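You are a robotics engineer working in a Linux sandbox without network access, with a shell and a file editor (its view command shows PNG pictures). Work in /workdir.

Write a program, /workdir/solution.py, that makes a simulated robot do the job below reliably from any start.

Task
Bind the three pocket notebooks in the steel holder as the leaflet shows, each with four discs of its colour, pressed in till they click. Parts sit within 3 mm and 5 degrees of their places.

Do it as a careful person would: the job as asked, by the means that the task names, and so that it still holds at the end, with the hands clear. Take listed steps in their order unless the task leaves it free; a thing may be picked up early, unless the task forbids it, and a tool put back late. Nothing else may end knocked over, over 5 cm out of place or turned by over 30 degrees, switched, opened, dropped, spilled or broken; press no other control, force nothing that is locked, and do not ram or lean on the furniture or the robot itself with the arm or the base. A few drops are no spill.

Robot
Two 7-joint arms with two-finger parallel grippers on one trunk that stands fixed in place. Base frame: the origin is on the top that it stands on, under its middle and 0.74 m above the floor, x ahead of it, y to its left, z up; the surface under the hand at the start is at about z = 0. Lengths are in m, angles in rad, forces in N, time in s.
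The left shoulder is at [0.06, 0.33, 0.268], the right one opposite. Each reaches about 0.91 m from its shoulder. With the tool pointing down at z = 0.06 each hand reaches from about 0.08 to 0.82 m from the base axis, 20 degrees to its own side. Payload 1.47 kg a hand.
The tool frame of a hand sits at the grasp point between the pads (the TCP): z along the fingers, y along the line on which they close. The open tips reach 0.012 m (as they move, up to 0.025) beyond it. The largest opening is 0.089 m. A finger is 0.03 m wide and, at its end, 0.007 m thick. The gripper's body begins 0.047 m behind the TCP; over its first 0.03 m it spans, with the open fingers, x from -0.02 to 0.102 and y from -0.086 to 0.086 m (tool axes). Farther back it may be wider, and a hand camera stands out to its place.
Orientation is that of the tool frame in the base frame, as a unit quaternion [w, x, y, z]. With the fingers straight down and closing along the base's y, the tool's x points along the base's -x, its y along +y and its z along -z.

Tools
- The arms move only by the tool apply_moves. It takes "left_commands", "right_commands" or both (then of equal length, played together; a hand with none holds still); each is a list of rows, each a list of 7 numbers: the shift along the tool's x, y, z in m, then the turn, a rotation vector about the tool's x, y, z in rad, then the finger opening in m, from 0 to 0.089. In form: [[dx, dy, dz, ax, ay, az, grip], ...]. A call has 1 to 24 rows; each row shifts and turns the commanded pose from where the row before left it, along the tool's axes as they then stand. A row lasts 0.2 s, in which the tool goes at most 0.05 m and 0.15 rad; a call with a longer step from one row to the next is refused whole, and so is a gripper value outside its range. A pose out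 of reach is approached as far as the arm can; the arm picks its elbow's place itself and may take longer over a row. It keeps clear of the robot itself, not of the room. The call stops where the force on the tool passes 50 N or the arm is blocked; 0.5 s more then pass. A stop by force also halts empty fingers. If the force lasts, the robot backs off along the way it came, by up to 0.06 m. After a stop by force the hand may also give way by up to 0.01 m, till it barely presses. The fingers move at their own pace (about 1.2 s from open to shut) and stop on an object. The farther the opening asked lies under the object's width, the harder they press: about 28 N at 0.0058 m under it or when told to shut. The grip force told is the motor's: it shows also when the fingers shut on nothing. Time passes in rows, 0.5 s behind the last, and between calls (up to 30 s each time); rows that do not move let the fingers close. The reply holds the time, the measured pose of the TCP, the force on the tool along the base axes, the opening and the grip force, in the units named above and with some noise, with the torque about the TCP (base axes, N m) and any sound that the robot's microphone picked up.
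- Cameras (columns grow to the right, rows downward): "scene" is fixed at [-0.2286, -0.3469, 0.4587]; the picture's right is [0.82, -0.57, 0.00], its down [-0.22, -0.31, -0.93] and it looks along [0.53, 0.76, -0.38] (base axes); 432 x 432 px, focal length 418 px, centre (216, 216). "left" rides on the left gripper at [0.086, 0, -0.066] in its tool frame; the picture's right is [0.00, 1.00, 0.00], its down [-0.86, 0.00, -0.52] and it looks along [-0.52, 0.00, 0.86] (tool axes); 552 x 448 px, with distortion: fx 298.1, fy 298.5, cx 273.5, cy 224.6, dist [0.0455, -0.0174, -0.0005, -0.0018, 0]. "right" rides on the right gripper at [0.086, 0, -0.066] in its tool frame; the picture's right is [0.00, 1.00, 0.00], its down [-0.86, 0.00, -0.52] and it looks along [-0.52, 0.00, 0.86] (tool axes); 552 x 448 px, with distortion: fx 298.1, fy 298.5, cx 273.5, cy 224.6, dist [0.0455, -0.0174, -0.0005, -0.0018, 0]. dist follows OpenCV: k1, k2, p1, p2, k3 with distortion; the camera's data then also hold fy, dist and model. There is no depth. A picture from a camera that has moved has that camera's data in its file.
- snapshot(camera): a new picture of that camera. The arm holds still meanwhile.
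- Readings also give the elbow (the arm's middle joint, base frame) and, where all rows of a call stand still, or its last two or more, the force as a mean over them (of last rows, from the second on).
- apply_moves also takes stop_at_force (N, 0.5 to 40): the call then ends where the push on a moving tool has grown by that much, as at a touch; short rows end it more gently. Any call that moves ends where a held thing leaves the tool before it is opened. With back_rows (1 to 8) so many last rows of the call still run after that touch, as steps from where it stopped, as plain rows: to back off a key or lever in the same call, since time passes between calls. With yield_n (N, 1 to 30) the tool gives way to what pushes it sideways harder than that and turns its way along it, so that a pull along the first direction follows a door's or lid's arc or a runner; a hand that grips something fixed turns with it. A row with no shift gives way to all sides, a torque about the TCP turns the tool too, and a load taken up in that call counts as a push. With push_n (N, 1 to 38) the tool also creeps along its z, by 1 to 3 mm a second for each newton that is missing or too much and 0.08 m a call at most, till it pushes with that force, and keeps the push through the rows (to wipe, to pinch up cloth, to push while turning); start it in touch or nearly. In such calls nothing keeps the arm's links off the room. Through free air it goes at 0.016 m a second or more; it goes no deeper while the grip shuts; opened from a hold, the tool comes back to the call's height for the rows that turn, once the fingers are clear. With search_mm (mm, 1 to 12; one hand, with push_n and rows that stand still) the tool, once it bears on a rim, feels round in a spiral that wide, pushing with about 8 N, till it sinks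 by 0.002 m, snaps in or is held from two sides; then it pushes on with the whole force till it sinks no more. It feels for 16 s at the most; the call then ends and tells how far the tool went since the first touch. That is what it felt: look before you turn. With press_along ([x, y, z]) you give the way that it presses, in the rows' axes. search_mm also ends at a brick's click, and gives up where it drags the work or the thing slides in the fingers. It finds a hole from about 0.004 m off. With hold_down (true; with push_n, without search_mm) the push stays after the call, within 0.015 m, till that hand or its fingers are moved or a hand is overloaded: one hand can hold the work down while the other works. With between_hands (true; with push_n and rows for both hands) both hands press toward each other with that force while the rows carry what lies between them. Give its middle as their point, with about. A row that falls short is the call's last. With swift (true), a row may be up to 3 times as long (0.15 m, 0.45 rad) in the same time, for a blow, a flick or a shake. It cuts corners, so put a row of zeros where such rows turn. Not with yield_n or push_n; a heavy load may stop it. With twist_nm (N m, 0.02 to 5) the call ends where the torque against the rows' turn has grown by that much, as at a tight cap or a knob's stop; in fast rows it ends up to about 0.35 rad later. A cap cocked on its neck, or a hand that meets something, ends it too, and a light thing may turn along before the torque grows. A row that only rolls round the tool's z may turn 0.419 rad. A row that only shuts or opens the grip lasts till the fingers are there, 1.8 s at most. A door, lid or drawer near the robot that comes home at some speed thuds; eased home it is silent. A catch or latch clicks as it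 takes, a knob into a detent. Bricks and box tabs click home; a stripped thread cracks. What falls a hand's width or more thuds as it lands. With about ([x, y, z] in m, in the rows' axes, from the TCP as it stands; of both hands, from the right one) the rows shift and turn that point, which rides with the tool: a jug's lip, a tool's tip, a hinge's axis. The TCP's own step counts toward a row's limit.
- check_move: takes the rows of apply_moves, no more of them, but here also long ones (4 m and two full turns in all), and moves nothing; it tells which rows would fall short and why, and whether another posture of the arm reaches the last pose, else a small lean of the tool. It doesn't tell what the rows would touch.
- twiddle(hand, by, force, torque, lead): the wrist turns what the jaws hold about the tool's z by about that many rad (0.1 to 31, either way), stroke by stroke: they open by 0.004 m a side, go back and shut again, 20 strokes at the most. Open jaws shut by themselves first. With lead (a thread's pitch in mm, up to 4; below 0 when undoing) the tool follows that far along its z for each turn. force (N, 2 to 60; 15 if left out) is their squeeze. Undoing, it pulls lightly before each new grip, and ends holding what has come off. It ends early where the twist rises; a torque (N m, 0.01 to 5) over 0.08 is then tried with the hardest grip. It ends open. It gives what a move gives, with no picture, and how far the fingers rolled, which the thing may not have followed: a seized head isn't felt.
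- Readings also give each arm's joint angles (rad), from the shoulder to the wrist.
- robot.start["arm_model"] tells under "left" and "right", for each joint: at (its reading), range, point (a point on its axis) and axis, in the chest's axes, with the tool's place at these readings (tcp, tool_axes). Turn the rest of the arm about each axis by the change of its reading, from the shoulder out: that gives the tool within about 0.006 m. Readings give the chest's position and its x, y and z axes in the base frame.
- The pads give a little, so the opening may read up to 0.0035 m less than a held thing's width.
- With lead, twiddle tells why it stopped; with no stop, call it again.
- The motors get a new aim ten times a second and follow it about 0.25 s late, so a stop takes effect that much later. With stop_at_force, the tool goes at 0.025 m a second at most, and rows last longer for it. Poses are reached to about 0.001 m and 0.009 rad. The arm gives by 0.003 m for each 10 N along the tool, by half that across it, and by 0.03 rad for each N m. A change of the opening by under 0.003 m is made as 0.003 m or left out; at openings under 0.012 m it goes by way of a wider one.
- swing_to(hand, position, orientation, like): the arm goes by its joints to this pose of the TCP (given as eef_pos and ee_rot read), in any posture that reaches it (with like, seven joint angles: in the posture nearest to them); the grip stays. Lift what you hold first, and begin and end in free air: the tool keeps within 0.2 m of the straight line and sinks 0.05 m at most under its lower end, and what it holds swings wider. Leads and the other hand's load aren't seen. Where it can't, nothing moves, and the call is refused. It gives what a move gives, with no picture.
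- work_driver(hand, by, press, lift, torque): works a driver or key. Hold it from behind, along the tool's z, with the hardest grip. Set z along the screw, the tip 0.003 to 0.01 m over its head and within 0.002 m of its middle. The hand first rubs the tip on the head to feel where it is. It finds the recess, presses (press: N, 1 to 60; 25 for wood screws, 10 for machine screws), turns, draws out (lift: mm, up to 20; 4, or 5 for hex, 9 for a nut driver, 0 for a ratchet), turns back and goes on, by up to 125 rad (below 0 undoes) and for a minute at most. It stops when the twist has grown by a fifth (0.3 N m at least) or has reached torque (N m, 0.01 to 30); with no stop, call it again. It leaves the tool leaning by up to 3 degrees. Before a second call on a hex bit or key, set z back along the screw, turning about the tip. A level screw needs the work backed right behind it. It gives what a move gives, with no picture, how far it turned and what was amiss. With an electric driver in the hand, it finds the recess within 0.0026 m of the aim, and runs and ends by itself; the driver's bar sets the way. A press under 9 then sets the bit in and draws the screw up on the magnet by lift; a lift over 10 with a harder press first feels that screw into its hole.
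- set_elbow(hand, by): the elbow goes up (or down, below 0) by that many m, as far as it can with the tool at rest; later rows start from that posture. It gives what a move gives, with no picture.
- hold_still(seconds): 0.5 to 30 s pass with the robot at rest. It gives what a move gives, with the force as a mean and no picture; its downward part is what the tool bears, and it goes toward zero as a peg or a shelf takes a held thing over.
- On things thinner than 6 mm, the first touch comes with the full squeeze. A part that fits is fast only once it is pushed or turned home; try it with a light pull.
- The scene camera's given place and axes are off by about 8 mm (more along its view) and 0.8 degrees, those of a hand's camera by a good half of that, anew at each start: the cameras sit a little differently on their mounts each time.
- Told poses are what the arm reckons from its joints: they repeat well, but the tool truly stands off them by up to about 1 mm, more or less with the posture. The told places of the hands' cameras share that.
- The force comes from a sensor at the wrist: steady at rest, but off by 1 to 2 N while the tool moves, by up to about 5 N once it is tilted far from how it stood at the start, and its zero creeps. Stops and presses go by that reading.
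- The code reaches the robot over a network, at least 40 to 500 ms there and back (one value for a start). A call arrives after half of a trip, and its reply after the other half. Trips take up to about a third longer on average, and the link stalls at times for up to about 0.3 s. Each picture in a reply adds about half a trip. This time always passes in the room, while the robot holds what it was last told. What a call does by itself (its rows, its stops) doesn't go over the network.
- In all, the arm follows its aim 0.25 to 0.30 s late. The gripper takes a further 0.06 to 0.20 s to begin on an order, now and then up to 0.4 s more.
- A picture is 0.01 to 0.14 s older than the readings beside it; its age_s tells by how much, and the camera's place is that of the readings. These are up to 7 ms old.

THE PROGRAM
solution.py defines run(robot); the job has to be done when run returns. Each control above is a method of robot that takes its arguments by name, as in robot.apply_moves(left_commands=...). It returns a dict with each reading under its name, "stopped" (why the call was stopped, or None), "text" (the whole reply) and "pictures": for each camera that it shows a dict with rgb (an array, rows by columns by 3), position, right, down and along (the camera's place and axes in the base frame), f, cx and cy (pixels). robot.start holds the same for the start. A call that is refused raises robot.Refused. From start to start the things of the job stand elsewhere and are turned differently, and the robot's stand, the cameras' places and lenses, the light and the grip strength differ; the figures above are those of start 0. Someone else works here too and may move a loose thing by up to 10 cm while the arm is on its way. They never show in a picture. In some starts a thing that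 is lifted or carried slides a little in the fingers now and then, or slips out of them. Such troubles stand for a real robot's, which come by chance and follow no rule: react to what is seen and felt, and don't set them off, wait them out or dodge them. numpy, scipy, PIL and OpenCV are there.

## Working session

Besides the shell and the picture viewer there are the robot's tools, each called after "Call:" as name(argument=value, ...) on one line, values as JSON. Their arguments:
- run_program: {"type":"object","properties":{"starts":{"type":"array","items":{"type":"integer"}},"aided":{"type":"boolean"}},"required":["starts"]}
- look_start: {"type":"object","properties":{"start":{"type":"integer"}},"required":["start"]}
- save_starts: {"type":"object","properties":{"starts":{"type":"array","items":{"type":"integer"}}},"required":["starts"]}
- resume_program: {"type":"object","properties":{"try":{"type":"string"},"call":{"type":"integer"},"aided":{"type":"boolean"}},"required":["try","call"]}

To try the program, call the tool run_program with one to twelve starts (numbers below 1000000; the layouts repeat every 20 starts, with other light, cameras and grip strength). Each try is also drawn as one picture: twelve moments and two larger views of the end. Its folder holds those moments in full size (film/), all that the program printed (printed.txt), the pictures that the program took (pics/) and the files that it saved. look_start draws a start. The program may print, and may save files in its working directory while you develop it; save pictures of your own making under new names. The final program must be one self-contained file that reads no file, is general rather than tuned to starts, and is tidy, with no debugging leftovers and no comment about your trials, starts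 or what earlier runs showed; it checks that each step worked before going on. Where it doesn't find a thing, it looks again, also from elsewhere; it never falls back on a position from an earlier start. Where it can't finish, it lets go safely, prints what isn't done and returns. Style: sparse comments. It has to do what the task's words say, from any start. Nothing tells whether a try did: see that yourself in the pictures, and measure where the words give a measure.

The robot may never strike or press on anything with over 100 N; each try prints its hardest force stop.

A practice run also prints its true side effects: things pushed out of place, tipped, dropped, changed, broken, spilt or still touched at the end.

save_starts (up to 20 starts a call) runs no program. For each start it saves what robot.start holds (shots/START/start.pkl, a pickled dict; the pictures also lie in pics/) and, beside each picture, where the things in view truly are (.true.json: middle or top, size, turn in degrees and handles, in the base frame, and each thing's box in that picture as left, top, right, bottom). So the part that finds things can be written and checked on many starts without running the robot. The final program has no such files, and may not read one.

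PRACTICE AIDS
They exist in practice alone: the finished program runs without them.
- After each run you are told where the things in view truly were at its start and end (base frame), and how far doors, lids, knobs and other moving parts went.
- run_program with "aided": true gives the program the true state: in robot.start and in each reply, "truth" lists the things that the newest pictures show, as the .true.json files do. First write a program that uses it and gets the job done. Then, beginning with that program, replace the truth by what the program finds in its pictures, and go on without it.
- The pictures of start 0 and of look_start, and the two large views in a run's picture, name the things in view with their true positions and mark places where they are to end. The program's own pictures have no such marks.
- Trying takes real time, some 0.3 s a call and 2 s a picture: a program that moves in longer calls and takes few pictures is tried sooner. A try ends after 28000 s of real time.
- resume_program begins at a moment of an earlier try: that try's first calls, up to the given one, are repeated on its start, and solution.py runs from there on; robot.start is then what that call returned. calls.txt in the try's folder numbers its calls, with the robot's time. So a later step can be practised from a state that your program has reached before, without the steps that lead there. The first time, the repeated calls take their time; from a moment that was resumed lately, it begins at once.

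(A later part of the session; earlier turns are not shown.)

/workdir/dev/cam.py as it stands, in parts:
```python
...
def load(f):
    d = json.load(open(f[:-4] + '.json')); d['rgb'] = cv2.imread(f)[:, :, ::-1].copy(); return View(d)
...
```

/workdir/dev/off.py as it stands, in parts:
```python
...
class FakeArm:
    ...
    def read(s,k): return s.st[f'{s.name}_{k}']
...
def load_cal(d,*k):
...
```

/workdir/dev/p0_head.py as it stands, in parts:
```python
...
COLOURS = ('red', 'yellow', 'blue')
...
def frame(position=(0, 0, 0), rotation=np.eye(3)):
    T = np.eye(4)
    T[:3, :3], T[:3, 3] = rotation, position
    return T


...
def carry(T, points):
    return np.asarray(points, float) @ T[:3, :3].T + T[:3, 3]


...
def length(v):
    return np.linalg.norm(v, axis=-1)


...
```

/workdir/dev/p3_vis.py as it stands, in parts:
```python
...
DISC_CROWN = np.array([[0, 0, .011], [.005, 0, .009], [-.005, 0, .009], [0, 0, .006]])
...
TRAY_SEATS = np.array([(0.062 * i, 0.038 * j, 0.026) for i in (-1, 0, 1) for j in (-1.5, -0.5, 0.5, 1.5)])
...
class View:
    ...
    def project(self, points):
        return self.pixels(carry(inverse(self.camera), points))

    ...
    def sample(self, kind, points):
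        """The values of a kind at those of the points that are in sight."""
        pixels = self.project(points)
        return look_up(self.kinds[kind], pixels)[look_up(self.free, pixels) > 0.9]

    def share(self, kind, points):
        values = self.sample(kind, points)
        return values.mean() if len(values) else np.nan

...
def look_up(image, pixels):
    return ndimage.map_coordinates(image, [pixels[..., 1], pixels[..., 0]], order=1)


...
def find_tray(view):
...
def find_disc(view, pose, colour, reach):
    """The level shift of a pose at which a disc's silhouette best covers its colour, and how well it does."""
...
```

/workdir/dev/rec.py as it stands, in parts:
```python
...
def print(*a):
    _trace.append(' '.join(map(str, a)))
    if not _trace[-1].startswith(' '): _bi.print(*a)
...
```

```bash
cd /workdir/runs; awk '/#376 /,/#470 /' 027_start42/trace.txt | cut -c1-220 | head -150
```

```text
  #376 snapshot left
stray blue [0.1988 0.2212 0.0035] tilt 0 share 1.00 [('bind', [0.198, 0.222, 0.003], 13.0, 90)]
ways 0 17 17 [('left', np.float64(2.42))] #376
  #377 apply l t567 2  [0.1979, 0.2151, 0.1857] F [0.0, -0.1, 0.1] op 0.0381 0.1  
  #378 swing l t570 0  [0.4138, 0.1412, 0.3238] F [-0.1, -0.2, 0.0] op 0.0381 0.0 q [0.15, -0.87, 0.36, 2.83, -1.3, 0.21, 1.98] dq 0.02 
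  #379 swing l t572 0  [0.2011, 0.209, 0.1442] F [-0.3, -0.2, 0.2] op 0.0381 0.0 q [-0.31, -0.53, 0.69, 2.69, -2.68, -0.92, 1.77] dq 0.04 
  #380 check_move every row is in reach
  #381 apply l t574 5  [0.2015, 0.2096, 0.0718] F [-0.1, -0.1, 0.2] op 0.0381 0.1  
  #382 snapshot left
    seat [0.0002 0.     0.0001] 0.8764122 [0.1987 0.2213 0.0035] [('bind', [0.198, 0.222, 0.003], 13.0, 90)]
  #383 apply l t576 2  [0.2013, 0.2097, 0.0407] F [-0.1, -0.3, 0.2] op 0.0381 0.0  
  #384 apply l t580 17 {'stop_at_force': 4} [0.2013, 0.2088, 0.025] F [0.0, 0.0, 0.8] op 0.0381 0.0  {'stopped': 'stopped in row 16 (left hand): touch'}
  #385 apply l t582 2  [0.2018, 0.2083, 0.0259] F [-0.4, -0.9, 5.2] op 0.0279 27.7  
  #386 apply l t583 4  [0.2009, 0.2095, 0.0374] F [-0.1, -0.2, 0.1] op 0.0279 28.0  
  #387 apply r t586 2  [0.3543, -0.3898, 0.328] F [0.4, 0.2, -0.7] op 0.0176 0.1  
    meeting 0.1776345061750944 [0.2551 0.0372 0.2675] [-0.412  -0.793  -0.4487] [-0.5724  0.6084 -0.5497]
  #388 apply l t591 5  [0.2007, 0.209, 0.1544] F [-0.2, -0.2, 0.1] op 0.0279 28.9  
  #389 swing_to REFUSED it found no way there; nothing moved {'hand': 'left', 'position': [0.4954699000398793, 0.189656865370367, 0.2848046999181404], 'like': [-0.1010419716070319, -0.5235922671314752, 0.4300950503021919
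  #390 swing_to REFUSED it found no way there; nothing moved {'hand': 'left', 'position': [0.5204282932439894, 0.13573079245607964, 0.36824923519265174], 'like': [0.0020431711088786525, -0.48234206761102333, 0.3417381912
  #391 swing_to REFUSED it found no way there; nothing moved {'hand': 'left', 'position': [0.49037914733372956, 0.26390632227751193, 0.24560254640836038], 'like': [-0.23225791312866564, -0.5245175816757375, 0.40460264258
    meeting 0.1871092587262982 [0.3759 0.1365 0.2793] [-0.325  -0.8229 -0.466 ] [ 0.0585  0.4743 -0.8784]
  #392 swing l t594 0  [0.4394, 0.1057, 0.254] F [-0.1, -0.4, 0.2] op 0.0279 27.8 q [-0.31, -0.49, 0.55, 2.59, -1.72, -0.33, 1.5] dq 0.02 
  #393 swing_to REFUSED it found no way there; nothing moved {'hand': 'left', 'position': [0.5493018782240771, 0.2697986503643367, 0.29763336779017785], 'like': [-0.2640928191640297, -0.38396613509050614, 0.4084100457187
  #394 swing_to REFUSED it found no way there; nothing moved {'hand': 'left', 'position': [0.5322742840943143, 0.11767921081311748, 0.4075822596080777], 'like': [-0.21688511585086462, -0.5106994547392888, 0.5954468202413
  #395 swing_to REFUSED it found no way there; nothing moved {'hand': 'left', 'position': [0.5646293690209301, 0.29175087020667445, 0.3352277120569404], 'like': [-0.37303557507823726, -0.4086266626708167, 0.3606990939264
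    meeting 0.18940914784508622 [0.2548 0.0621 0.3348] [-0.4642 -0.7506 -0.4702] [-0.5737  0.6593 -0.486 ]
  #396 swing_to REFUSED it found no way there; nothing moved {'hand': 'left', 'position': [0.4828240268787064, 0.271304414631559, 0.27522336445921103], 'like': [-0.04543839351926579, -0.49155113846890525, 0.2875048068518
  #397 swing_to REFUSED it found no way there; nothing moved {'hand': 'left', 'position': [0.5618044779861171, 0.30265379709678397, 0.306781731946939], 'like': [-0.3258702067245524, -0.36948464846233753, 0.35529570132056
  #398 swing_to REFUSED it found no way there; nothing moved {'hand': 'left', 'position': [0.5588059248041878, 0.17560150867634222, 0.414663645774084], 'like': [-0.18073269717142804, -0.4589583185739518, 0.41698906591935
    meeting 0.190223425157647 [0.3634 0.0899 0.2819] [-0.1962 -0.8765 -0.4396] [-0.0387  0.4549 -0.8897]
  #399 swing_to REFUSED it found no way there; nothing moved {'hand': 'left', 'position': [0.4967503212134158, 0.30056779174002923, 0.23891558272125657], 'like': [-0.270187587862425, -0.4003998652514, 0.42280644054855254
  #400 swing_to REFUSED it found no way there; nothing moved {'hand': 'left', 'position': [0.4390544143369193, 0.36480909617486, 0.20897618876890445], 'like': [-0.3992680810625059, -0.534686490764521, 0.4694860391219696,
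  #401 swing_to REFUSED it found no way there; nothing moved {'hand': 'left', 'position': [0.5369064345070245, 0.227070954035881, 0.32158853260724335], 'like': [-0.2893151166239881, -0.4830170235962134, 0.495249135672149
    meeting 0.19796839375903166 [ 0.3484 -0.0412  0.29  ] [-0.2706 -0.7016 -0.6592] [ 0.0165  0.6812 -0.7319]
  #402 swing_to REFUSED it found no way there; nothing moved {'hand': 'left', 'position': [0.5274567901062923, 0.14459725067588872, 0.3049067132805269], 'like': [0.06677232464696173, -0.33395358729050056, 0.3377205686489
  #403 swing_to REFUSED it found no way there; nothing moved {'hand': 'left', 'position': [0.5092015402416172, 0.12193343736218203, 0.35958979465058627], 'like': [-0.032926581193106666, -0.4836236049467077, 0.32418330158
  #404 swing_to REFUSED it found no way there; nothing moved {'hand': 'left', 'position': [0.4824088862302388, 0.10503041705972604, 0.2788090968842224], 'like': [-0.1176345704731308, -0.4536028837345074, 0.51211617850205
setback: the hands cannot meet
   at fit_disc ('blue', 3) #404 [('bind', [0.449, 0.106, 0.229], 157.0, 135)]
  #405 swing l t599 0  [0.2013, 0.2091, 0.1446] F [0.0, -0.1, 0.2] op 0.0279 28.6 q [-0.3, -0.53, 0.68, 2.69, -2.68, -0.92, 1.77] dq 0.03 
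  #406 check_move every row is in reach
  #407 apply l t601 4  [0.2011, 0.2087, 0.051] F [-0.3, -0.3, 0.2] op 0.0279 28.1  
  #408 apply l t605 17 {'stop_at_force': 3} [0.2013, 0.2087, 0.026] F [0.3, -0.1, 0.5] op 0.0279 27.9  {'stopped': 'stopped in row 16 (left hand): touch'}
  #409 apply l t606 2  [0.2012, 0.2086, 0.0258] F [-1.9, -0.7, 11.7] op 0.0279 27.9  
  #410 apply l t608 2  [0.2015, 0.2087, 0.0259] F [0.0, -0.1, 0.0] op 0.0376 0.1  
  #411 apply l t610 5  [0.2007, 0.2088, 0.1393] F [-0.1, -0.2, -0.2] op 0.0376 0.2  
  #412 swing l t612 0  [0.4674, 0.2481, 0.2447] F [0.8, -0.6, -0.1] op 0.0376 0.1 q [-0.64, -0.56, 0.56, 2.59, -1.98, -0.34, 1.3] dq 0.04 
  #413 swing l t614 0  [0.4828, 0.5599, 0.3915] F [0.1, -0.7, 0.0] op 0.0376 0.0 q [-0.83, -0.56, 0.33, 2.49, -1.34, 0.29, 0.88] dq 0.04 
  #414 swing l t616 0  [0.1114, 0.6254, 0.3289] F [0.0, -0.1, 0.2] op 0.0376 0.0 q [-1.35, -0.61, -0.03, 2.3, -0.02, 1.46, 0.02] dq 0.05 
  #415 swing r t619 0  [0.2842, 0.0768, 0.3162] F [0.7, 0.4, -0.5] op 0.0176 0.2 q [0.92, -0.21, 0.12, 2.06, 0.05, 1.09, -0.16] dq 0.03 
  #416 apply r t621 2  [0.2845, 0.0764, 0.3159] F [0.6, 0.4, -0.5] op 0.0884 0.0  
  #417 snapshot right
    find_tray [0.2748 0.1183] 1.0
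  #418 swing r t623 0  [0.2576, 0.0772, 0.1865] F [0.8, 0.5, -0.6] op 0.0884 0.0 q [1.04, -0.13, 0.07, 2.37, 0.03, 0.71, -0.09] dq 0.03 
  #419 snapshot right
    tray [0.2742 0.1182] 1.0 ------------
  #420 swing r t626 0  [0.3541, -0.3901, 0.329] F [0.5, 0.1, -0.9] op 0.0884 0.2 q [-0.19, -0.61, -0.01, 2.3, -0.0, 1.45, 0.0] dq 0.01 
  #421 swing l t630 0  [0.2574, 0.1596, 0.1862] F [0.1, 0.0, 0.0] op 0.0376 0.2 q [0.63, -0.92, 0.0, 2.92, 0.13, 0.97, -0.61] dq 0.00 
  #422 apply l t632 2  [0.2576, 0.1597, 0.1866] F [-0.1, -0.4, -0.2] op 0.0889 0.0  
  #423 snapshot left
    tray [0.2754 0.1179] 0.9202697 ------------
  #424 swing l t636 0  [0.3202, 0.1179, 0.1861] F [-0.2, -0.2, 0.0] op 0.0889 0.1 q [0.68, -0.28, -0.07, 2.43, 0.1, 1.15, -2.58] dq 0.02 
  #425 snapshot left
    tray [0.2769 0.1173] 0.8642869 ------------
  #426 swing l t638 0  [0.2446, 0.1282, 0.3158] F [-0.1, -0.4, 0.0] op 0.0889 0.0 q [0.72, -0.58, -0.0, 2.3, 0.13, 1.58, -2.44] dq 0.00 
  #427 snapshot left
  #428 swing l t640 0  [0.2044, 0.2185, 0.1852] F [-0.2, -0.3, 0.1] op 0.0889 0.2 q [0.68, -1.2, 0.01, 2.97, -0.02, 1.33, -2.45] dq 0.03 
  #429 snapshot left
  #430 swing l t644 0  [0.1977, 0.223, 0.1857] F [-0.1, -0.3, 0.1] op 0.0889 0.1 q [0.68, -1.13, 0.01, 2.94, -0.01, 1.38, -0.49] dq 0.00 
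  #431 snapshot left
  #432 swing l t648 0  [0.1961, 0.2157, 0.186] F [0.1, -0.3, -0.2] op 0.0889 0.1 q [0.58, -1.16, 0.05, 2.96, 0.09, 1.36, 1.36] dq 0.03 
  #433 snapshot left
stray blue [0.1999 0.2212 0.0033] tilt 1 share 1.00 [('bind', [0.199, 0.222, 0.003], -38.0, 90)]
ways 0 0 84 [('left', np.float64(2.4))] #433
  #434 apply l t651 2  [0.196, 0.2157, 0.1858] F [0.0, -0.3, 0.0] op 0.0376 0.1  
  #435 swing l t654 0  [0.4211, 0.1475, 0.3221] F [-0.2, -0.4, 0.2] op 0.0376 0.2 q [0.14, -0.84, 0.36, 2.82, -1.32, 0.23, 0.7] dq 0.01 
  #436 swing_to REFUSED it found no way there; nothing moved {'hand': 'left', 'position': [0.20909648046840248, 0.22124289253092885, 0.14378848086262427], 'like': [-0.2946930460184083, -0.5233416437309266, 0.675954856982
  #437 swing l t656 0  [0.4102, 0.1111, 0.3557] F [0.1, -0.4, 0.3] op 0.0376 0.0 q [0.0, -0.86, 0.38, 2.69, -1.81, -0.08, 0.35] dq 0.06 
  #438 swing l t657 0  [0.3535, 0.132, 0.2474] F [0.0, -0.4, 0.0] op 0.0376 0.1 q [-0.17, -0.76, 0.5, 2.64, -2.31, -0.48, 0.17] dq 0.03 
  #439 swing_to REFUSED it found no way there; nothing moved {'hand': 'left', 'position': [0.20909648046840248, 0.22124289253092885, 0.14378848086262427], 'like': [-0.2946930460184083, -0.5233416437309266, 0.675954856982
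  #440 swing l t659 0  [0.3132, 0.1808, 0.1883] F [-0.1, -0.4, 0.1] op 0.0376 0.1 q [-0.33, -0.65, 0.56, 2.65, -2.46, -0.67, 0.22] dq 0.04 
  #441 swing l t660 0  [0.2739, 0.2005, 0.1631] F [0.4, -0.3, -0.5] op 0.0376 0.1 q [-0.38, -0.59, 0.63, 2.65, -2.58, -0.78, 0.21] dq 0.03 
  #442 swing l t661 0  [0.2328, 0.2238, 0.1492] F [-0.2, -0.1, 0.1] op 0.0376 0.1 q [-0.4, -0.54, 0.66, 2.67, -2.68, -0.88, 0.18] dq 0.02 
  #443 swing_to REFUSED it found no way there; nothing moved {'hand': 'left', 'position': [0.20909648046840248, 0.22124289253092885, 0.14378848086262427], 'like': [-0.2946930460184083, -0.5233416437309266, 0.675954856982
    shunned left [0.2091 0.2212 0.029 ] [-0.2947 -0.5233  0.676   2.681  -2.7413 -0.8941  0.0627] [0.015]
setback: no arm gets there
   at fit_disc ('blue', 3) #443 [('bind', [0.199, 0.222, 0.003], -38.0, 90)]
  #444 swing l t664 0  [0.4806, 0.2873, 0.2618] F [0.0, -0.5, 0.3] op 0.0376 0.0 q [-0.69, -0.56, 0.53, 2.57, -1.99, -0.31, 0.12] dq 0.03 
  #445 swing l t665 0  [0.4679, 0.5876, 0.4025] F [-0.3, -0.8, 0.0] op 0.0376 0.0 q [-0.86, -0.56, 0.3, 2.48, -1.35, 0.3, 0.09] dq 0.04 
  #446 swing l t668 0  [0.1118, 0.6249, 0.3281] F [-0.1, -0.3, 0.2] op 0.0376 0.0 q [-1.36, -0.61, -0.03, 2.3, -0.02, 1.46, 0.02] dq 0.04 
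  #447 swing r t671 0  [0.2853, 0.0756, 0.3154] F [0.7, 0.4, -0.5] op 0.0884 0.1 q [0.92, -0.21, 0.12, 2.07, 0.06, 1.09, -0.16] dq 0.03 
  #448 snapshot right
    find_tray [0.2749 0.1184] 1.0
  #449 swing r t674 0  [0.2581, 0.0765, 0.1865] F [0.9, 0.4, -0.5] op 0.0884 0.1 q [1.05, -0.13, 0.06, 2.38, 0.03, 0.7, -0.09] dq 0.03 
  #450 snapshot right
    tray [0.2741 0.1185] 1.0 ------------
  #451 swing r t677 0  [0.3546, -0.39, 0.3283] F [0.9, 0.3, -0.6] op 0.0884 0.0 q [-0.19, -0.61, -0.01, 2.3, -0.0, 1.45, 0.0] dq 0.01 
  #452 swing l t680 0  [0.2578, 0.1593, 0.1864] F [-0.2, -0.3, 0.0] op 0.0376 0.0 q [0.63, -0.92, 0.0, 2.92, 0.13, 0.97, -0.61] dq 0.00 
  #453 apply l t682 2  [0.258, 0.1595, 0.1862] F [0.0, -0.4, 0.1] op 0.0889 0.1  
  #454 snapshot left
    tray [0.2754 0.1183] 0.9218825 ------------
  #455 swing l t686 0  [0.32, 0.1174, 0.1864] F [-0.3, -0.3, 0.1] op 0.0889 0.0 q [0.67, -0.28, -0.06, 2.43, 0.11, 1.15, -2.57] dq 0.01 
  #456 snapshot left
    tray [0.2769 0.1173] 0.87019813 ------------
  #457 swing l t688 0  [0.245, 0.1287, 0.3159] F [-0.2, -0.4, -0.2] op 0.0889 0.0 q [0.71, -0.59, 0.0, 2.3, 0.13, 1.57, -2.44] dq 0.01 
  #458 snapshot left
  #459 swing l t691 0  [0.204, 0.2188, 0.1858] F [0.1, -0.3, 0.2] op 0.0889 0.1 q [0.69, -1.2, 0.0, 2.98, -0.03, 1.33, -2.44] dq 0.02 
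  #460 snapshot left
  #461 swing l t695 0  [0.1972, 0.2232, 0.1855] F [-0.2, -0.3, 0.1] op 0.0889 0.1 q [0.68, -1.13, 0.02, 2.94, -0.01, 1.38, -0.49] dq 0.00 
  #462 snapshot left
  #463 swing l t698 0  [0.1957, 0.2158, 0.1862] F [-0.1, -0.2, 0.2] op 0.0889 0.0 q [0.58, -1.17, 0.05, 2.96, 0.1, 1.36, 1.37] dq 0.04 
  #464 snapshot left
stray blue [0.1997 0.2213 0.0033] tilt 1 share 1.00 [('bind', [0.199, 0.222, 0.003], -38.0, 90)]
ways 0 0 84 [('left', np.float64(2.42))] #464
  #465 apply l t702 2  [0.1957, 0.2157, 0.1861] F [-0.2, -0.2, 0.1] op 0.0376 0.1  
  #466 swing l t705 0  [0.4199, 0.1461, 0.3215] F [-0.1, -0.2, 0.2] op 0.0376 0.0 q [0.12, -0.85, 0.38, 2.82, -1.28, 0.22, 1.65] dq 0.02 
  #467 swing l t707 0  [0.2031, 0.2128, 0.1437] F [-0.2, -0.4, 0.2] op 0.0376 0.0 q [-0.33, -0.53, 0.7, 2.69, -2.68, -0.92, 1.93] dq 0.04 
  #468 check_move every row is in reach
  #469 apply l t709 5  [0.2035, 0.2127, 0.0711] F [-0.2, -0.4, 0.3] op 0.0376 0.0  
  #470 snapshot left
```

```bash
cd /workdir/runs; awk '/#470 /,/#478 /' 027_start42/trace.txt | cut -c1-220; for s in 20 39 40; do echo == $s; grep -E 'racked|votes|tray \[|second look' 027_start$s/trace.txt | cut -c1-200 | head -14; done; cat ../dev/pic.py ../dev/off.py ../dev/x_fetch.py ../dev/x_drop.py
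```

```text
  #470 snapshot left
    seat [-0.0003  0.      0.0001] 0.009148252 [0.2    0.2214 0.0033] []
  #471 apply l t711 2  [0.2027, 0.2125, 0.0408] F [-0.3, -0.4, 0.2] op 0.0376 0.1  
  #472 apply l t715 17 {'stop_at_force': 4} [0.2029, 0.2123, 0.025] F [-0.3, -0.2, 1.3] op 0.0376 0.1  {'stopped': 'stopped in row 15 (left hand): touch'}
  #473 apply l t716 2  [0.2028, 0.2122, 0.025] F [-0.1, -0.2, 0.0] op 0.0 19.9  
setback: the fingers missed the part
   at fit_disc ('blue', 3) #473 [('bind', [0.212, 0.314, 0.003], -36.0, 90)]
  #474 apply l t718 2  [0.2028, 0.2122, 0.025] F [-0.3, -0.2, 0.4] op 0.0381 0.1  
  #475 apply l t720 5  [0.203, 0.2125, 0.1407] F [-0.1, -0.2, -0.1] op 0.0381 0.1  
  #476 swing l t722 0  [0.4699, 0.2656, 0.2515] F [0.2, 0.0, 0.2] op 0.0381 0.1 q [-0.75, -0.63, 0.62, 2.61, -1.91, -0.37, 1.32] dq 0.03 
  #477 swing l t724 0  [0.473, 0.569, 0.4028] F [-0.2, -0.2, 0.1] op 0.0381 0.1 q [-0.9, -0.6, 0.36, 2.5, -1.31, 0.27, 0.89] dq 0.05 
  #478 swing l t726 0  [0.1111, 0.6249, 0.3285] F [-0.2, -0.2, 0.3] op 0.0381 0.1 q [-1.35, -0.62, -0.04, 2.3, -0.02, 1.45, 0.02] dq 0.05 
== 20
    find_tray [0.2521 0.1047] 0.88604766
    tray [0.255  0.1031] 0.96733445 rybryrbybbry
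    votes [0. 1. 0. 0. 0. 1. 1. 0. 0.]
    racked [-0.0017 -0.0008  0.    ] -0.0010828996672263558 [np.float32(0.9977794), np.float32(0.0), nan] 0.9714285714285714
setback: the notebooks need a second look
    votes [1. 0. 0. 0. 1. 0. 0. 0. 1.]
    racked [-0.0007  0.0007  0.    ] -0.0016835359892864443 [nan, np.float32(0.99881077), np.float32(0.0)] 1.0
    racked [-0.0005  0.0005  0.    ] -0.0011437600621490018 [nan, np.float32(1.0)] 0.9714285714285714
    racked [-0.0003  0.0006  0.    ] 0.0008044035491863166 [nan] 1.0
== 39
    find_tray [0.2351 0.109 ] 0.9515671
    tray [0.2364 0.1091] 0.9375888 rybryrbybbry
    votes [0.     1.     0.     1.     0.     0.     0.     0.     0.6545]
    racked [-0.0005 -0.0009  0.    ] -0.006187234010999576 [np.float32(0.6070788), nan, np.float32(0.0)] 0.9285714285714286
setback: the notebooks need a second look
    votes [0.     1.     0.     0.9985 0.     0.     0.     0.     0.6326]
    racked [-0.0003 -0.0005  0.    ] -0.00027874321112980605 [np.float32(0.66863805), nan, np.float32(0.0)] 0.9428571428571428
    racked [-0.0003  0.      0.    ] -0.000254388736119604 [nan, np.float32(0.90357834)] 0.9857142857142858
    racked [-0.0002 -0.0007  0.    ] -5.327952720196594e-05 [nan] 0.9428571428571428
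== 40
    find_tray [0.2524 0.105 ] 0.8862888
    tray [0.2542 0.1032] 0.82501763 r-bryrb-bbr-
    tray [0.2536 0.1043] 0.95958877 r-bryrb-bbr-
    tray [0.2549 0.1024] 0.97214943 r-bryrb-bbr-
    votes [1.     0.     0.     0.     0.8239 0.     0.     0.     1.    ]
    racked [-0.0005 -0.0015  0.    ] -0.00018097157622493087 [nan, np.float32(0.0048745535), np.float32(0.0)] 0.9285714285714286
setback: the notebooks need a second look
    votes [1.     0.     0.     0.     0.     0.7182 0.     0.2576 0.    ]
    racked [-0.0004  0.0001  0.    ] -0.0014033939462478884 [nan, np.float32(0.0), np.float32(0.0007988144)] 0.9571428571428572
    racked [-0.0004 -0.      0.    ] -9.758658888969762e-06 [np.float32(1.0), nan] 0.9571428571428572
    racked [-0.0003  0.      0.    ] 0.0015770708123491461 [nan] 1.0
# pic.py run call... -> file names of the snapshots taken at (or last before) those calls
import sys,pickle,glob,os
d='/workdir/runs/'+sys.argv[1]; log=pickle.load(open(d+'/log.pkl','rb'))
files=sorted((f for f in glob.glob(d+'/pics/*.png') if '/000_' not in f),key=lambda f:int(os.path.basename(f).split('_')[0]))
ns=[n for n,l in enumerate(log) if l[0]=='snapshot']; files=files[-len(ns):]
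print(' '.join(files[max(i for i,n in enumerate(ns) if n<=int(c))] for c in sys.argv[2:]))
import os,glob,json,pickle,time,sys
D=os.path.dirname(os.path.abspath(__file__))+'/'
exec(''.join(open(f).read() for f in sorted(glob.glob(D+'p[0-9]_*.py'))))
np.set_printoptions(precision=4,suppress=True,linewidth=190)
def dbg(*a): print('   ',*a)
class FakeArm:
    mount=Arm.mount
    def __init__(s,n): s.name=n; s.mounts=[]; s.camera_error=np.zeros(6)
    def read(s,k): return s.st[f'{s.name}_{k}']
    pose=Arm.pose
def load_run(d,keep=lambda n,st,p:True):
    """views of a run, in order, with .n (call), .rgb, .st (last reading), .truth"""
    log=pickle.load(open(d+'/log.pkl','rb')); arms={h:FakeArm(h) for h in HANDS}; st=log[0][2]; out=[]
    files=sorted((f for f in glob.glob(d+'/pics/*.png') if '/000_' not in f),key=lambda f:int(os.path.basename(f).split('_')[0]))
    files=files[-sum(l[0]=='snapshot' for l in log):]
    for n,(name,k,r) in enumerate(log):
        if isinstance(r,dict) and 'clock' in r: st=r
        if name=='snapshot':
            f=files.pop(0)
            if k['camera']=='scene': continue
            a=arms[k['camera']]; a.st=st; p=dict(r['pictures'][k['camera']]); p['rgb']=cv2.imread(f)[:,:,::-1].copy()
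            a.mounts.append(inverse(a.pose)@frame(p['position'],np.array([p['right'],p['down'],p['along']]).T))
            if not keep(n,a.read('opening'),p): continue
            v=View(p,a); v.rgb=p['rgb']; v.n=n; v.st=st; v.file=f; v.truth=r.get('truth'); out.append(v)
    return out,arms,log
def draw(v,items,sc=2,mask=True):
    im=cv2.resize(v.rgb[:,:,::-1],None,fx=sc,fy=sc,interpolation=cv2.INTER_CUBIC)
    if mask:
        c,_=cv2.findContours(cv2.resize(v.free,None,fx=sc,fy=sc).round().astype(np.uint8),cv2.RETR_LIST,cv2.CHAIN_APPROX_SIMPLE); cv2.drawContours(im,c,-1,(255,0,255),1)
    for P in items:
        for u in v.project(P): cv2.circle(im,tuple(int(x) for x in ((u+.5)*sc-.5).round()),1,(0,255,0),-1)
    return im
import re
def load_cal(d,*k):
    vs,arms,log=load_run(d,*k); fing=list(HANDS); holder=None
    for l in open(d+'/trace.txt'):
        b=re.findall(r'\[(.*?)\]',l)
        if l.startswith('    fingers') and fing: arms[fing.pop(0)].camera_error=np.array(b[0].split(),float)
        if l.startswith('    calibrated'):
            arms[l.split()[1]].camera_error=np.array(b[0].split(),float); holder=frame(np.array(b[1].split(),float),turn(2,float(l.split()[-1])))
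    for v in vs: v.hide()
    return vs,arms,log,holder


def run(robot):
    job = Job(robot)
    job.standing = set(COLOURS)
    try:
        job.survey_holder(); job.survey_discs()
        for place in job.open_slots():
            print('--', place, '#%d' % robot.n)
            for k in range(2):
                try:
                    job.fit_disc(*place); break
                except Trouble as t:
                    print('trouble', t); job.free_hands()
                    if 'not found' in str(t) or 'no hand' in str(t): break
    except Trouble as t: print('T', t)


def run(robot):
    job = Job(robot)
    for s in (job.survey_holder, job.survey_discs, job.survey_books): job.persist(s)
    for colour in COLOURS: job.persist(job.stand_book, colour, survey=job.survey_books)
    rnd = np.random.default_rng(int(job.holder[1, 3] * 1e5) % 1000)
    for colour, number in job.open_slots():
        try:
            seat, pick = job.disc_choice(colour, number)
            arm = pick.arm; job.prepare(arm)
            held = job.take_disc(colour, seat, pick)
            f = rnd.uniform(0.1, 1.9)
            if f < 1:
                rows = arm.rows_to(shift(z=0.094) @ arm.aim, 0.012)
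            else:
                arm.rise()
                d = (job.slot(colour, number) - arm.aim)[:2, 3]
                rows = arm.rows_to(shift(*d) @ arm.aim, 0.025)
            k = int((f % 1) * len(rows))
            cmd = [[*map(float, r), 0.0 if i < k else 0.016] for i, r in enumerate(rows[:k + 3])]
            job.call('apply_moves', **{arm.name + '_commands': cmd})
            arm.aim = arm.pose; arm.set_grip(DISC_GAP)
            dbg('DROP', f)
        except Trouble as t:
            print('trouble', t); job.free_hands()
    job.call('hold_still', seconds=3)
    seen = {}
    for y in (-0.2, 0):
        for v in itertools.islice(job.circle(job.holder[:3, 3] + [0, y, 0], 0.36), 2):
            seen.update({str(t[1]): t for t in odd_things()})
    for t in seen.values(): print((carry(inverse(job.tray), t[1]) * 1e3).round(), 'tilt', t[3])
    job.leave()
```

View /workdir/runs/027_start41/film.png

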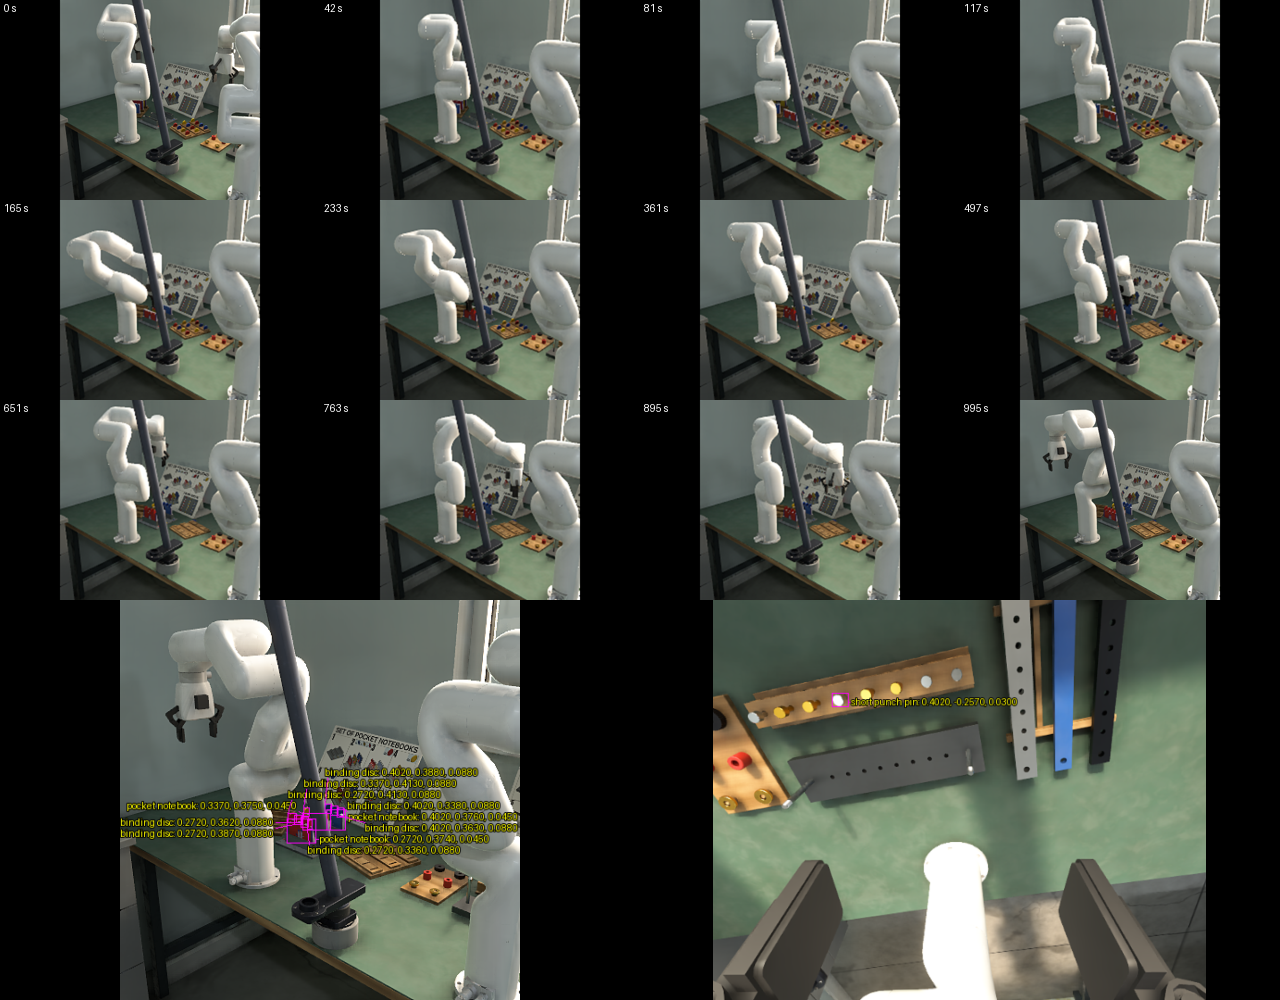

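```bash
cd /workdir/runs; for s in 20 39 40; do grep -B1 -E 'racked|tray \[' 027_start$s/trace.txt | grep snapshot | tr '\n' ' '; echo; done; cat ../dev/mont.py; grep -h -A1 'lost its part' */trace.txt | grep ' at ' | cut -c1-200
```

```text
  #9 snapshot right   #26 snapshot left   #37 snapshot left   #58 snapshot left   #78 snapshot left 
  #9 snapshot right   #23 snapshot left   #34 snapshot left   #54 snapshot left   #74 snapshot left 
  #9 snapshot right   #11 snapshot right   #15 snapshot left   #28 snapshot left   #39 snapshot left   #59 snapshot left   #90 snapshot left 
import sys,cv2,numpy as np
# usage: mont.py out cols scale files...
out,cols,sc=sys.argv[1],int(sys.argv[2]),float(sys.argv[3])
ims=[]
for f in sys.argv[4:]:
    crop=None
    if ':' in f: f,c=f.split(':'); crop=c
    im=cv2.imread(f)
    if crop=='r': im=im[::-1,::-1]
    elif crop: x0,y0,x1,y1=map(int,crop.split(',')); im=im[y0:y1,x0:x1]
    im=cv2.resize(im,None,fx=sc,fy=sc,interpolation=cv2.INTER_CUBIC if sc>1 else cv2.INTER_AREA)
    cv2.putText(im,f.split('/')[-1][:-4],(3,14),0,.45,(0,255,255),1)
    ims.append(im)
h=max(i.shape[0] for i in ims);w=max(i.shape[1] for i in ims)
ims=[cv2.copyMakeBorder(i,0,h-i.shape[0],0,w-i.shape[1],0) for i in ims]
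while len(ims)%cols: ims.append(np.zeros_like(ims[0]))
cv2.imwrite(out,np.vstack([np.hstack(ims[i:i+cols]) for i in range(0,len(ims),cols)]))
   at fit_disc ('red', 2) #142 [('bind', [0.289, -0.08, 0.003], -75.0, 90)]
   at fit_disc ('yellow', 0) #184 []
   at fit_disc ('yellow', 0) #179 [('bind', [0.368, 0.117, 0.022], 101.0, 90)]
   at fit_disc ('yellow', 0) #176 []
   at fit_disc ('blue', 0) #273 []
   at fit_disc ('red', 0) #96 []
   at stand_book ('yellow',) #48 [('pock', [0.224, 0.238, 0.056], -88.0, 8)]
   at stand_book ('blue',) #69 [('pock', [0.257, 0.262, 0.056], -85.0, 8)]
   at fit_disc ('yellow', 1) #201 []
   at fit_disc ('blue', 0) #285 [('bind', [0.256, 0.04, 0.022], -17.0, 90)]
   at fit_disc ('blue', 0) #279 [('bind', [0.474, 0.21, 0.01], 32.0, 53)]
   at fit_disc ('blue', 3) #348 [('bind', [0.198, 0.222, 0.003], 13.0, 90)]
```

```bash
cd /workdir/dev; python3 mont.py ../tmp/m.png 3 0.8 $(python3 pic.py 027_start20 26) $(python3 pic.py 027_start39 23) $(python3 pic.py 027_start40 28 39 9 15)
```

```text
(no output)
```

View /workdir/tmp/m.png

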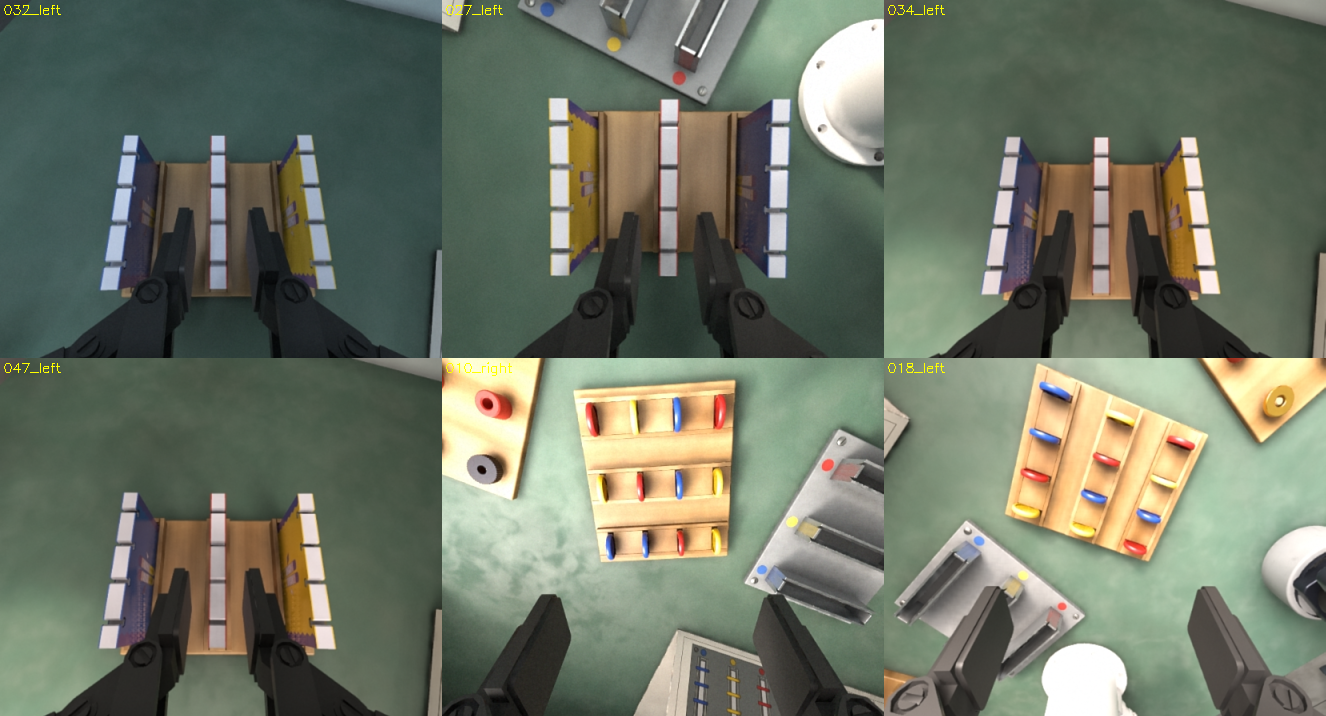

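```bash
cd /workdir/runs; ls; grep -h 'inspect' 0{19,20,27}*/trace.txt | cut -c1-120 | sort | uniq -c | sort -rn | head -40; cat ../dev/t12.py | head -40
```

```text
002_start1
003_start6
004_start6
005_start0
005_start19
006_start1
006_start10
006_start11
006_start12
006_start13
006_start14
006_start16
006_start17
006_start2
006_start4
006_start7
006_start9
007_start6
008_start6
009_start6
010_start6
011_start0
011_start17
011_start18
011_start19
011_start4
011_start9
012_start17
013_start1
013_start12
013_start19
013_start2
013_start4
013_start9
014_start19
014_start3
014_start4
014_start5
014_start7
014_start8
015_start10
015_start11
015_start13
016_start14
016_start15
016_start16
016_start18
017_start0
018_start10
019_start10
019_start11
019_start19
019_start3
019_start4
019_start6
020_start20
020_start21
020_start22
020_start25
020_start27
020_start28
020_start29
020_start33
020_start34
020_start35
020_start36
020_start38
021_start16
022_start14
023_start15
024_start16
025_start14
026_start15
027_start20
027_start23
027_start24
027_start26
027_start30
027_start31
027_start32
027_start37
027_start39
027_start40
027_start41
027_start42
      7     inspect [1. 1. 1. 1. 1. 1. 1. 1. 1. 1. 1. 1.]
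      1     inspect [1.   1.   1.   1.   1.   1.   1.   1.   1.   1.   1.   0.97]
      1     inspect [1.   1.   1.   1.   1.   1.   1.   1.   1.   1.   0.95 0.98]
      1     inspect [1.   1.   1.   1.   1.   1.   1.   1.   1.   0.99 0.98 0.98]
      1     inspect [1.   1.   1.   1.   1.   1.   1.   1.   0.99 1.   1.   1.  ]
      1     inspect [1.   1.   1.   1.   1.   1.   1.   1.   0.98 0.98 1.   1.  ]
      1     inspect [1.   1.   1.   1.   1.   1.   1.   1.   0.97 1.   1.   1.  ]
      1     inspect [1.   1.   1.   1.   1.   1.   1.   1.   0.96 1.   1.   0.93]
      1     inspect [1.   1.   1.   1.   1.   1.   1.   1.   0.95 1.   1.   1.  ]
      1     inspect [1.   1.   1.   1.   1.   1.   1.   1.   0.88 0.93 0.93 0.89]
      1     inspect [1.   1.   1.   1.   0.95 0.94 0.97 1.   1.   1.   1.  ]
      1     inspect [1.   1.   1.   0.99 1.   1.   1.   1.   1.   1.   1.   1.  ]
      1     inspect [1.   1.   1.   0.99 1.   1.   1.   0.99 1.   1.   1.   0.95]
      1     inspect [1.   1.   1.   0.91 1.   1.   1.   1.   0.7  0.82 0.74 0.65]
      1     inspect [1.   1.   1.   0.85 0.96 1.   0.95 0.92 0.98 0.99 1.  ]
      1     inspect [1.   1.   0.99 0.99 1.   1.   0.99 0.97 1.   1.   1.   1.  ]
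      1     inspect [1.   1.   0.98 1.   1.   1.   0.98 0.99 0.96 0.94 0.94 0.98]
      1     inspect [1.   1.   0.98 0.96 1.   1.   1.   1.   0.99 1.   1.   0.99]
      1     inspect [1.   1.   0.98 0.96 0.96 0.95 0.95 0.9  1.   1.   1.   0.99]
      1     inspect [1.   0.98 0.88 1.   1.   1.   1.   0.94 1.   1.   1.  ]
      1     inspect [0.99 0.94 0.89 0.79 0.9  0.9  0.9  0.88 0.85 0.82 0.78 0.78]
      1     inspect [0.98 1.   1.   1.   1.   1.   1.   1.   0.78 0.71 0.67 0.64]
      1     inspect [0.97 0.96 0.92 0.82 1.   1.   1.   1.   1.   1.   0.97 0.96]
      1     inspect [0.96 0.93 0.88 0.91 1.   0.99 0.98 0.99 0.99 1.   0.99 0.99]
      1     inspect [0.95 0.93 0.85 1.   1.   1.   1.   0.93 1.   1.   1.  ]
exec(open('/workdir/dev/off.py').read())
S=pickle.load(open('/workdir/tmp/hov.pkl','rb'))
def view_of(s,aug=None):
    a=FakeArm(s['arm']); a.st=s['st']; a.camera_error=s['err']; a.mounts=[s['mount']]
    p=dict(s['pic']); p['rgb']=cv2.imread(s['file'])[:,:,::-1].copy()
    if aug: p['rgb']=aug(p['rgb'])
    v=View(p,a); v.rgb=p['rgb']; return v
def tint(v,c):
    r,g,b=np.moveaxis(cv2.GaussianBlur(np.float32(v.rgb),(0,0),.6),2,0); top=np.maximum(np.maximum(r,g),b)+12
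    return {'red':(r-1.6*g+.6*b)/top/.35,'yellow':np.minimum(2*g-r-b,r-b)/top/.25,'blue':(b-np.maximum(r,g))/top/.45}[c]
def fd2(view, pose, colour, reach):
    steps = np.linspace(-reach, reach, 49)
    shifts = box(steps, steps, [0]) @ pose[:3, :3]
    shape = disc_edges(carry(inverse(pose), view.camera[:3, 3]))
    pixels = view.project(carry(pose, shifts[:, None, None] + shape[:, 0] + [[[-1e-3]], [[1e-3]]] * shape[:, 2]))
    inside, outside = np.moveaxis(look_up(tint(view,colour), pixels), 1, 0)
    score = np.tanh(1.5*(inside - outside)).mean(1)
    weight = np.exp(30 * (score - score.max()))
    return pose @ frame(weight @ shifts / weight.sum()), score.max()
HY={r:np.mean([f([s['t'][1][1] for s in S if s['run']==r and s['kind']=='after']) for f in (min,max)]) for r in {s['run'] for s in S if s['kind']=='after'}}
if __name__=='__main__':
  augs={'none':None,'warmblur':lambda im:np.uint8((cv2.GaussianBlur(np.float32(im),(0,0),.8)*[1.06,1,.93]).clip(0,255)),'coldblur':lambda im:np.uint8((cv2.GaussianBlur(np.float32(im),(0,0),.8)*[.94,1,1.07]).clip(0,255))}
  for an,aug in augs.items():
    R={}
    for s in S:
        if aug and s['kind']=='after' : continue
        v=view_of(s,aug); t=s['t']; pose=frame(t[1],turn(2,np.radians(t[2]+90)))
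        if t[3] is not None and t[3]>45 and t[1][2]<.024: print('flat',s['run'],find_disc(v,pose,s['col'],.008)[1],fd2(v,pose,s['col'],.008)[1]); continue
        for name,f in (('old',find_disc),):
            P,sc=f(v,pose,s['col'],.008 if s['kind']=='seat' else .004)
            if s['kind']=='after': R.setdefault(('empty',s['col'],name),[]).append([0,0,min(f(v,pose@shift(y=d),s['col'],.004)[1] for d in (-.0254,.0254,.0508,-.0508) if abs((pose@shift(y=d))[1,3]-HY[s['run']])<.045)])
            R.setdefault((s['kind'],s['col'],name),[]).append([*(inverse(pose)@P)[:2,3]*1e3,sc])
    for k in sorted(R):
        a=np.array(R[k]); print(an,k,len(a),'x %.1f..%.1f y %.1f..%.1f score min %.2f med %.2f'%(a[:,0].min(),a[:,0].max(),a[:,1].min(),a[:,1].max(),a[:,2].min(),np.median(a[:,2])),np.sort(a[:,2]).round(2)[::4] if k[0]=='empty' else '')
```

```bash
cd /workdir/dev; cat > t17.py <<'EOF'
# dataset of tray views / racked views with fitted poses
exec(open('/workdir/dev/off.py').read())
def dbg(*a): pass
S=[]
for d in sorted(glob.glob('/workdir/runs/019*')+glob.glob('/workdir/runs/020*')+glob.glob('/workdir/runs/027*')):
    L=open(d+'/trace.txt').read().split('\n'); kind={}; last=None
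    for l in L:
        m=re.match(r'  #(\d+) snapshot',l)
        if m: last=int(m.group(1))
        for k in ('tray [','racked','votes','inspect'):
            if l.startswith('    '+k): kind[last]=k.strip(' [')
    tr=[n for n in kind if kind[n]=='tray']
    for n in tr[5:]: del kind[n]
    vs,arms,log,holder=load_cal(d,lambda n,o,p:n in kind)
    books={}
    first=min(n for n in kind if kind[n]=='racked')
    for n,(name,k,r) in enumerate(log[:first+1]):
        if isinstance(r,dict) and r.get('truth'):
            b=[t for t in r['truth'] if t['name'].startswith('pock')]
            if len(b)==3: books=dict(zip(COLOURS,b))
    for v in vs:
        p={a:b for a,b in log[v.n][2]['pictures'][v.arm.name].items()}
        S.append(dict(run=os.path.basename(d),n=v.n,kind=kind[v.n],arm=v.arm.name,st={k:x for k,x in v.st.items() if k.startswith(v.arm.name)},err=v.arm.camera_error,mount=v.arm.mount,pic=p,file=v.file,truth=v.truth,books=books,holder=holder,tray=find_tray(v) if kind[v.n]=='tray' else None))
    print(d,len(vs),len(books))
pickle.dump(S,open('/workdir/tmp/col.pkl','wb'))
print(S[0]['truth'][:2])
EOF
python3 t17.py | tail -4
```

```text
/workdir/runs/027_start40 10 3
/workdir/runs/027_start41 11 3
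/workdir/runs/027_start42 11 3
[{'name': 'pocket notebook', 'centre': [0.365, 0.471, 0.049], 'size': [0.105, 0.011, 0.074], 'yaw': -65.0, 'tilt': 0, 'foot_top_z': [0.012, 0.086]}, {'name': 'pocket notebook', 'centre': [0.424, 0.498, 0.049], 'size': [0.105, 0.011, 0.074], 'yaw': -65.0, 'tilt': 0, 'foot_top_z': [0.012, 0.086]}]
```

```bash
cd /workdir/dev; cat > t18.py <<'EOF'
exec(open('/workdir/dev/off.py').read())
S=pickle.load(open('/workdir/tmp/col.pkl','rb'))
def view_of(s,aug=None):
    a=FakeArm(s['arm']); a.st=s['st']; a.camera_error=s['err']; a.mounts=[s['mount']]
    p=dict(s['pic']); p['rgb']=cv2.imread(s['file'])[:,:,::-1].copy()
    if aug is not None: p['rgb']=np.uint8((cv2.GaussianBlur(np.float32(p['rgb']),(0,0),.6)*aug).clip(0,255))
    v=View(p,a); v.rgb=p['rgb']; return v
def seats_true(s,v):
    tray=s['tray'][0]; P=carry(tray,TRAY_SEATS)
    occ=[any(t['name'].startswith('bind') and length(np.subtract(t['centre'],p))<.008 for t in s['truth']) for p in P]
    pat='rybryrbybbry'
    pat=max((pat,pat[::-1]),key=lambda q:sum(np.nan_to_num(v.share('blue',carry(tray,TRAY_SEATS[i]+DISC_CROWN))) for i in range(12) if q[i]=='b'))
    return [pat[i] if occ[i] or s['n']<20 else '-' for i in range(12)]
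if __name__=='__main__':
  UP=np.array([(x,0,z) for x in (-.008,-.004,0,.004,.008) for z in (0.001,.004,.007,.01) if np.hypot(x,z)<.0115])
  R={}
  for s in S:
    if s['kind']!='tray' or s['tray'][1]<.78: continue
    v=view_of(s); tray=s['tray'][0]
    for i,t in enumerate(seats_true(s,v)):
        P=tray@frame(TRAY_SEATS[i])
        if len(v.sample('red',carry(P,UP)))<len(UP): continue
        for c in COLOURS:
            k=v.sample(c,carry(P,UP)); ti=look_up(v.tints[c],v.project(carry(P,UP)))
            R.setdefault((c,c[0]==t),[]).append([v.share(c,carry(P,DISC_CROWN)),k.mean(),np.percentile(k,70),np.percentile(ti,70),find_disc(v,P,c,.004)[1]])
  for k in sorted(R):
    a=np.sort(np.array(R[k]),axis=0); print(k,len(a)); print((a[:4] if k[1] else a[-4:]).round(2))
EOF
time python3 t18.py
```

```text
('blue', False) 457
[[ 0.    0.    0.   -0.18  0.27]
 [ 0.    0.    0.   -0.18  0.28]
 [ 0.    0.    0.   -0.16  0.3 ]
 [ 0.    0.    0.   -0.12  0.3 ]]
('blue', True) 189
[[0.68 0.6  1.   0.87 0.69]
 [0.7  0.61 1.   0.88 0.74]
 [0.7  0.62 1.   0.89 0.76]
 [0.71 0.63 1.   0.91 0.8 ]]
('red', False) 510
[[0.   0.   0.   0.41 0.36]
 [0.   0.   0.   0.42 0.37]
 [0.   0.   0.   0.5  0.39]
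 [0.   0.   0.   0.52 0.43]]
('red', True) 136
[[0.6  0.63 1.   1.55 0.77]
 [0.71 0.64 1.   1.56 0.81]
 [0.72 0.67 1.   1.61 0.82]
 [0.73 0.67 1.   1.63 0.83]]
('yellow', False) 491
[[0.58 0.61 1.   1.41 0.35]
 [0.65 0.69 1.   1.42 0.36]
 [0.69 0.75 1.   1.65 0.37]
 [1.   0.95 1.   1.72 0.39]]
('yellow', True) 155
[[0.07 0.12 0.   0.37 0.38]
 [0.16 0.26 0.35 0.71 0.39]
 [0.17 0.29 0.48 0.76 0.39]
 [0.24 0.36 0.74 0.89 0.47]]
real	0m36.855s
user	0m35.974s
sys	0m1.051s
```

```bash
cd /workdir/dev; cat > t19.py <<'EOF'
__name__='x'
exec(open('/workdir/dev/t18.py').read())
T,F=[],[]
for s in S:
    if s['kind']!='tray' or s['tray'][1]<.78: continue
    v=view_of(s); tray=s['tray'][0]
    for i,t in enumerate(seats_true(s,v)):
        P=tray@frame(TRAY_SEATS[i])
        if t not in 'y-' or len(v.sample('red',carry(P,DISC_CROWN)))<4: continue
        u=v.project(P[:3,3]); im=cv2.resize(cv2.getRectSubPix(v.rgb[:,:,::-1].copy(),(50,50),tuple(map(float,u))),None,fx=3,fy=3,interpolation=cv2.INTER_CUBIC)
        a,b=v.share('yellow',carry(P,DISC_CROWN)),find_disc(v,P,'yellow',.004)[1]
        cv2.putText(im,'%s %.2f %.2f'%(s['run'][9:],a,b),(2,12),0,.4,(255,0,0)); cv2.putText(im,str(cv2.getRectSubPix(v.rgb,(1,1),tuple(map(float,v.project(carry(P,[0,0,.008])))))[0,0]),(2,145),0,.4,(255,0,0))
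        (T if t=='y' else F).append((a,b,im))
rows=[sorted(T,key=lambda x:x[0])[:8],sorted(T,key=lambda x:x[1])[:8],sorted(F,key=lambda x:-x[0])[:8],sorted(F,key=lambda x:-x[1])[:8]]
cv2.imwrite('/workdir/tmp/m.png',np.vstack([np.hstack([x[2] for x in r]) for r in rows]))
EOF
python3 t19.py
```

```text
(no output)
```

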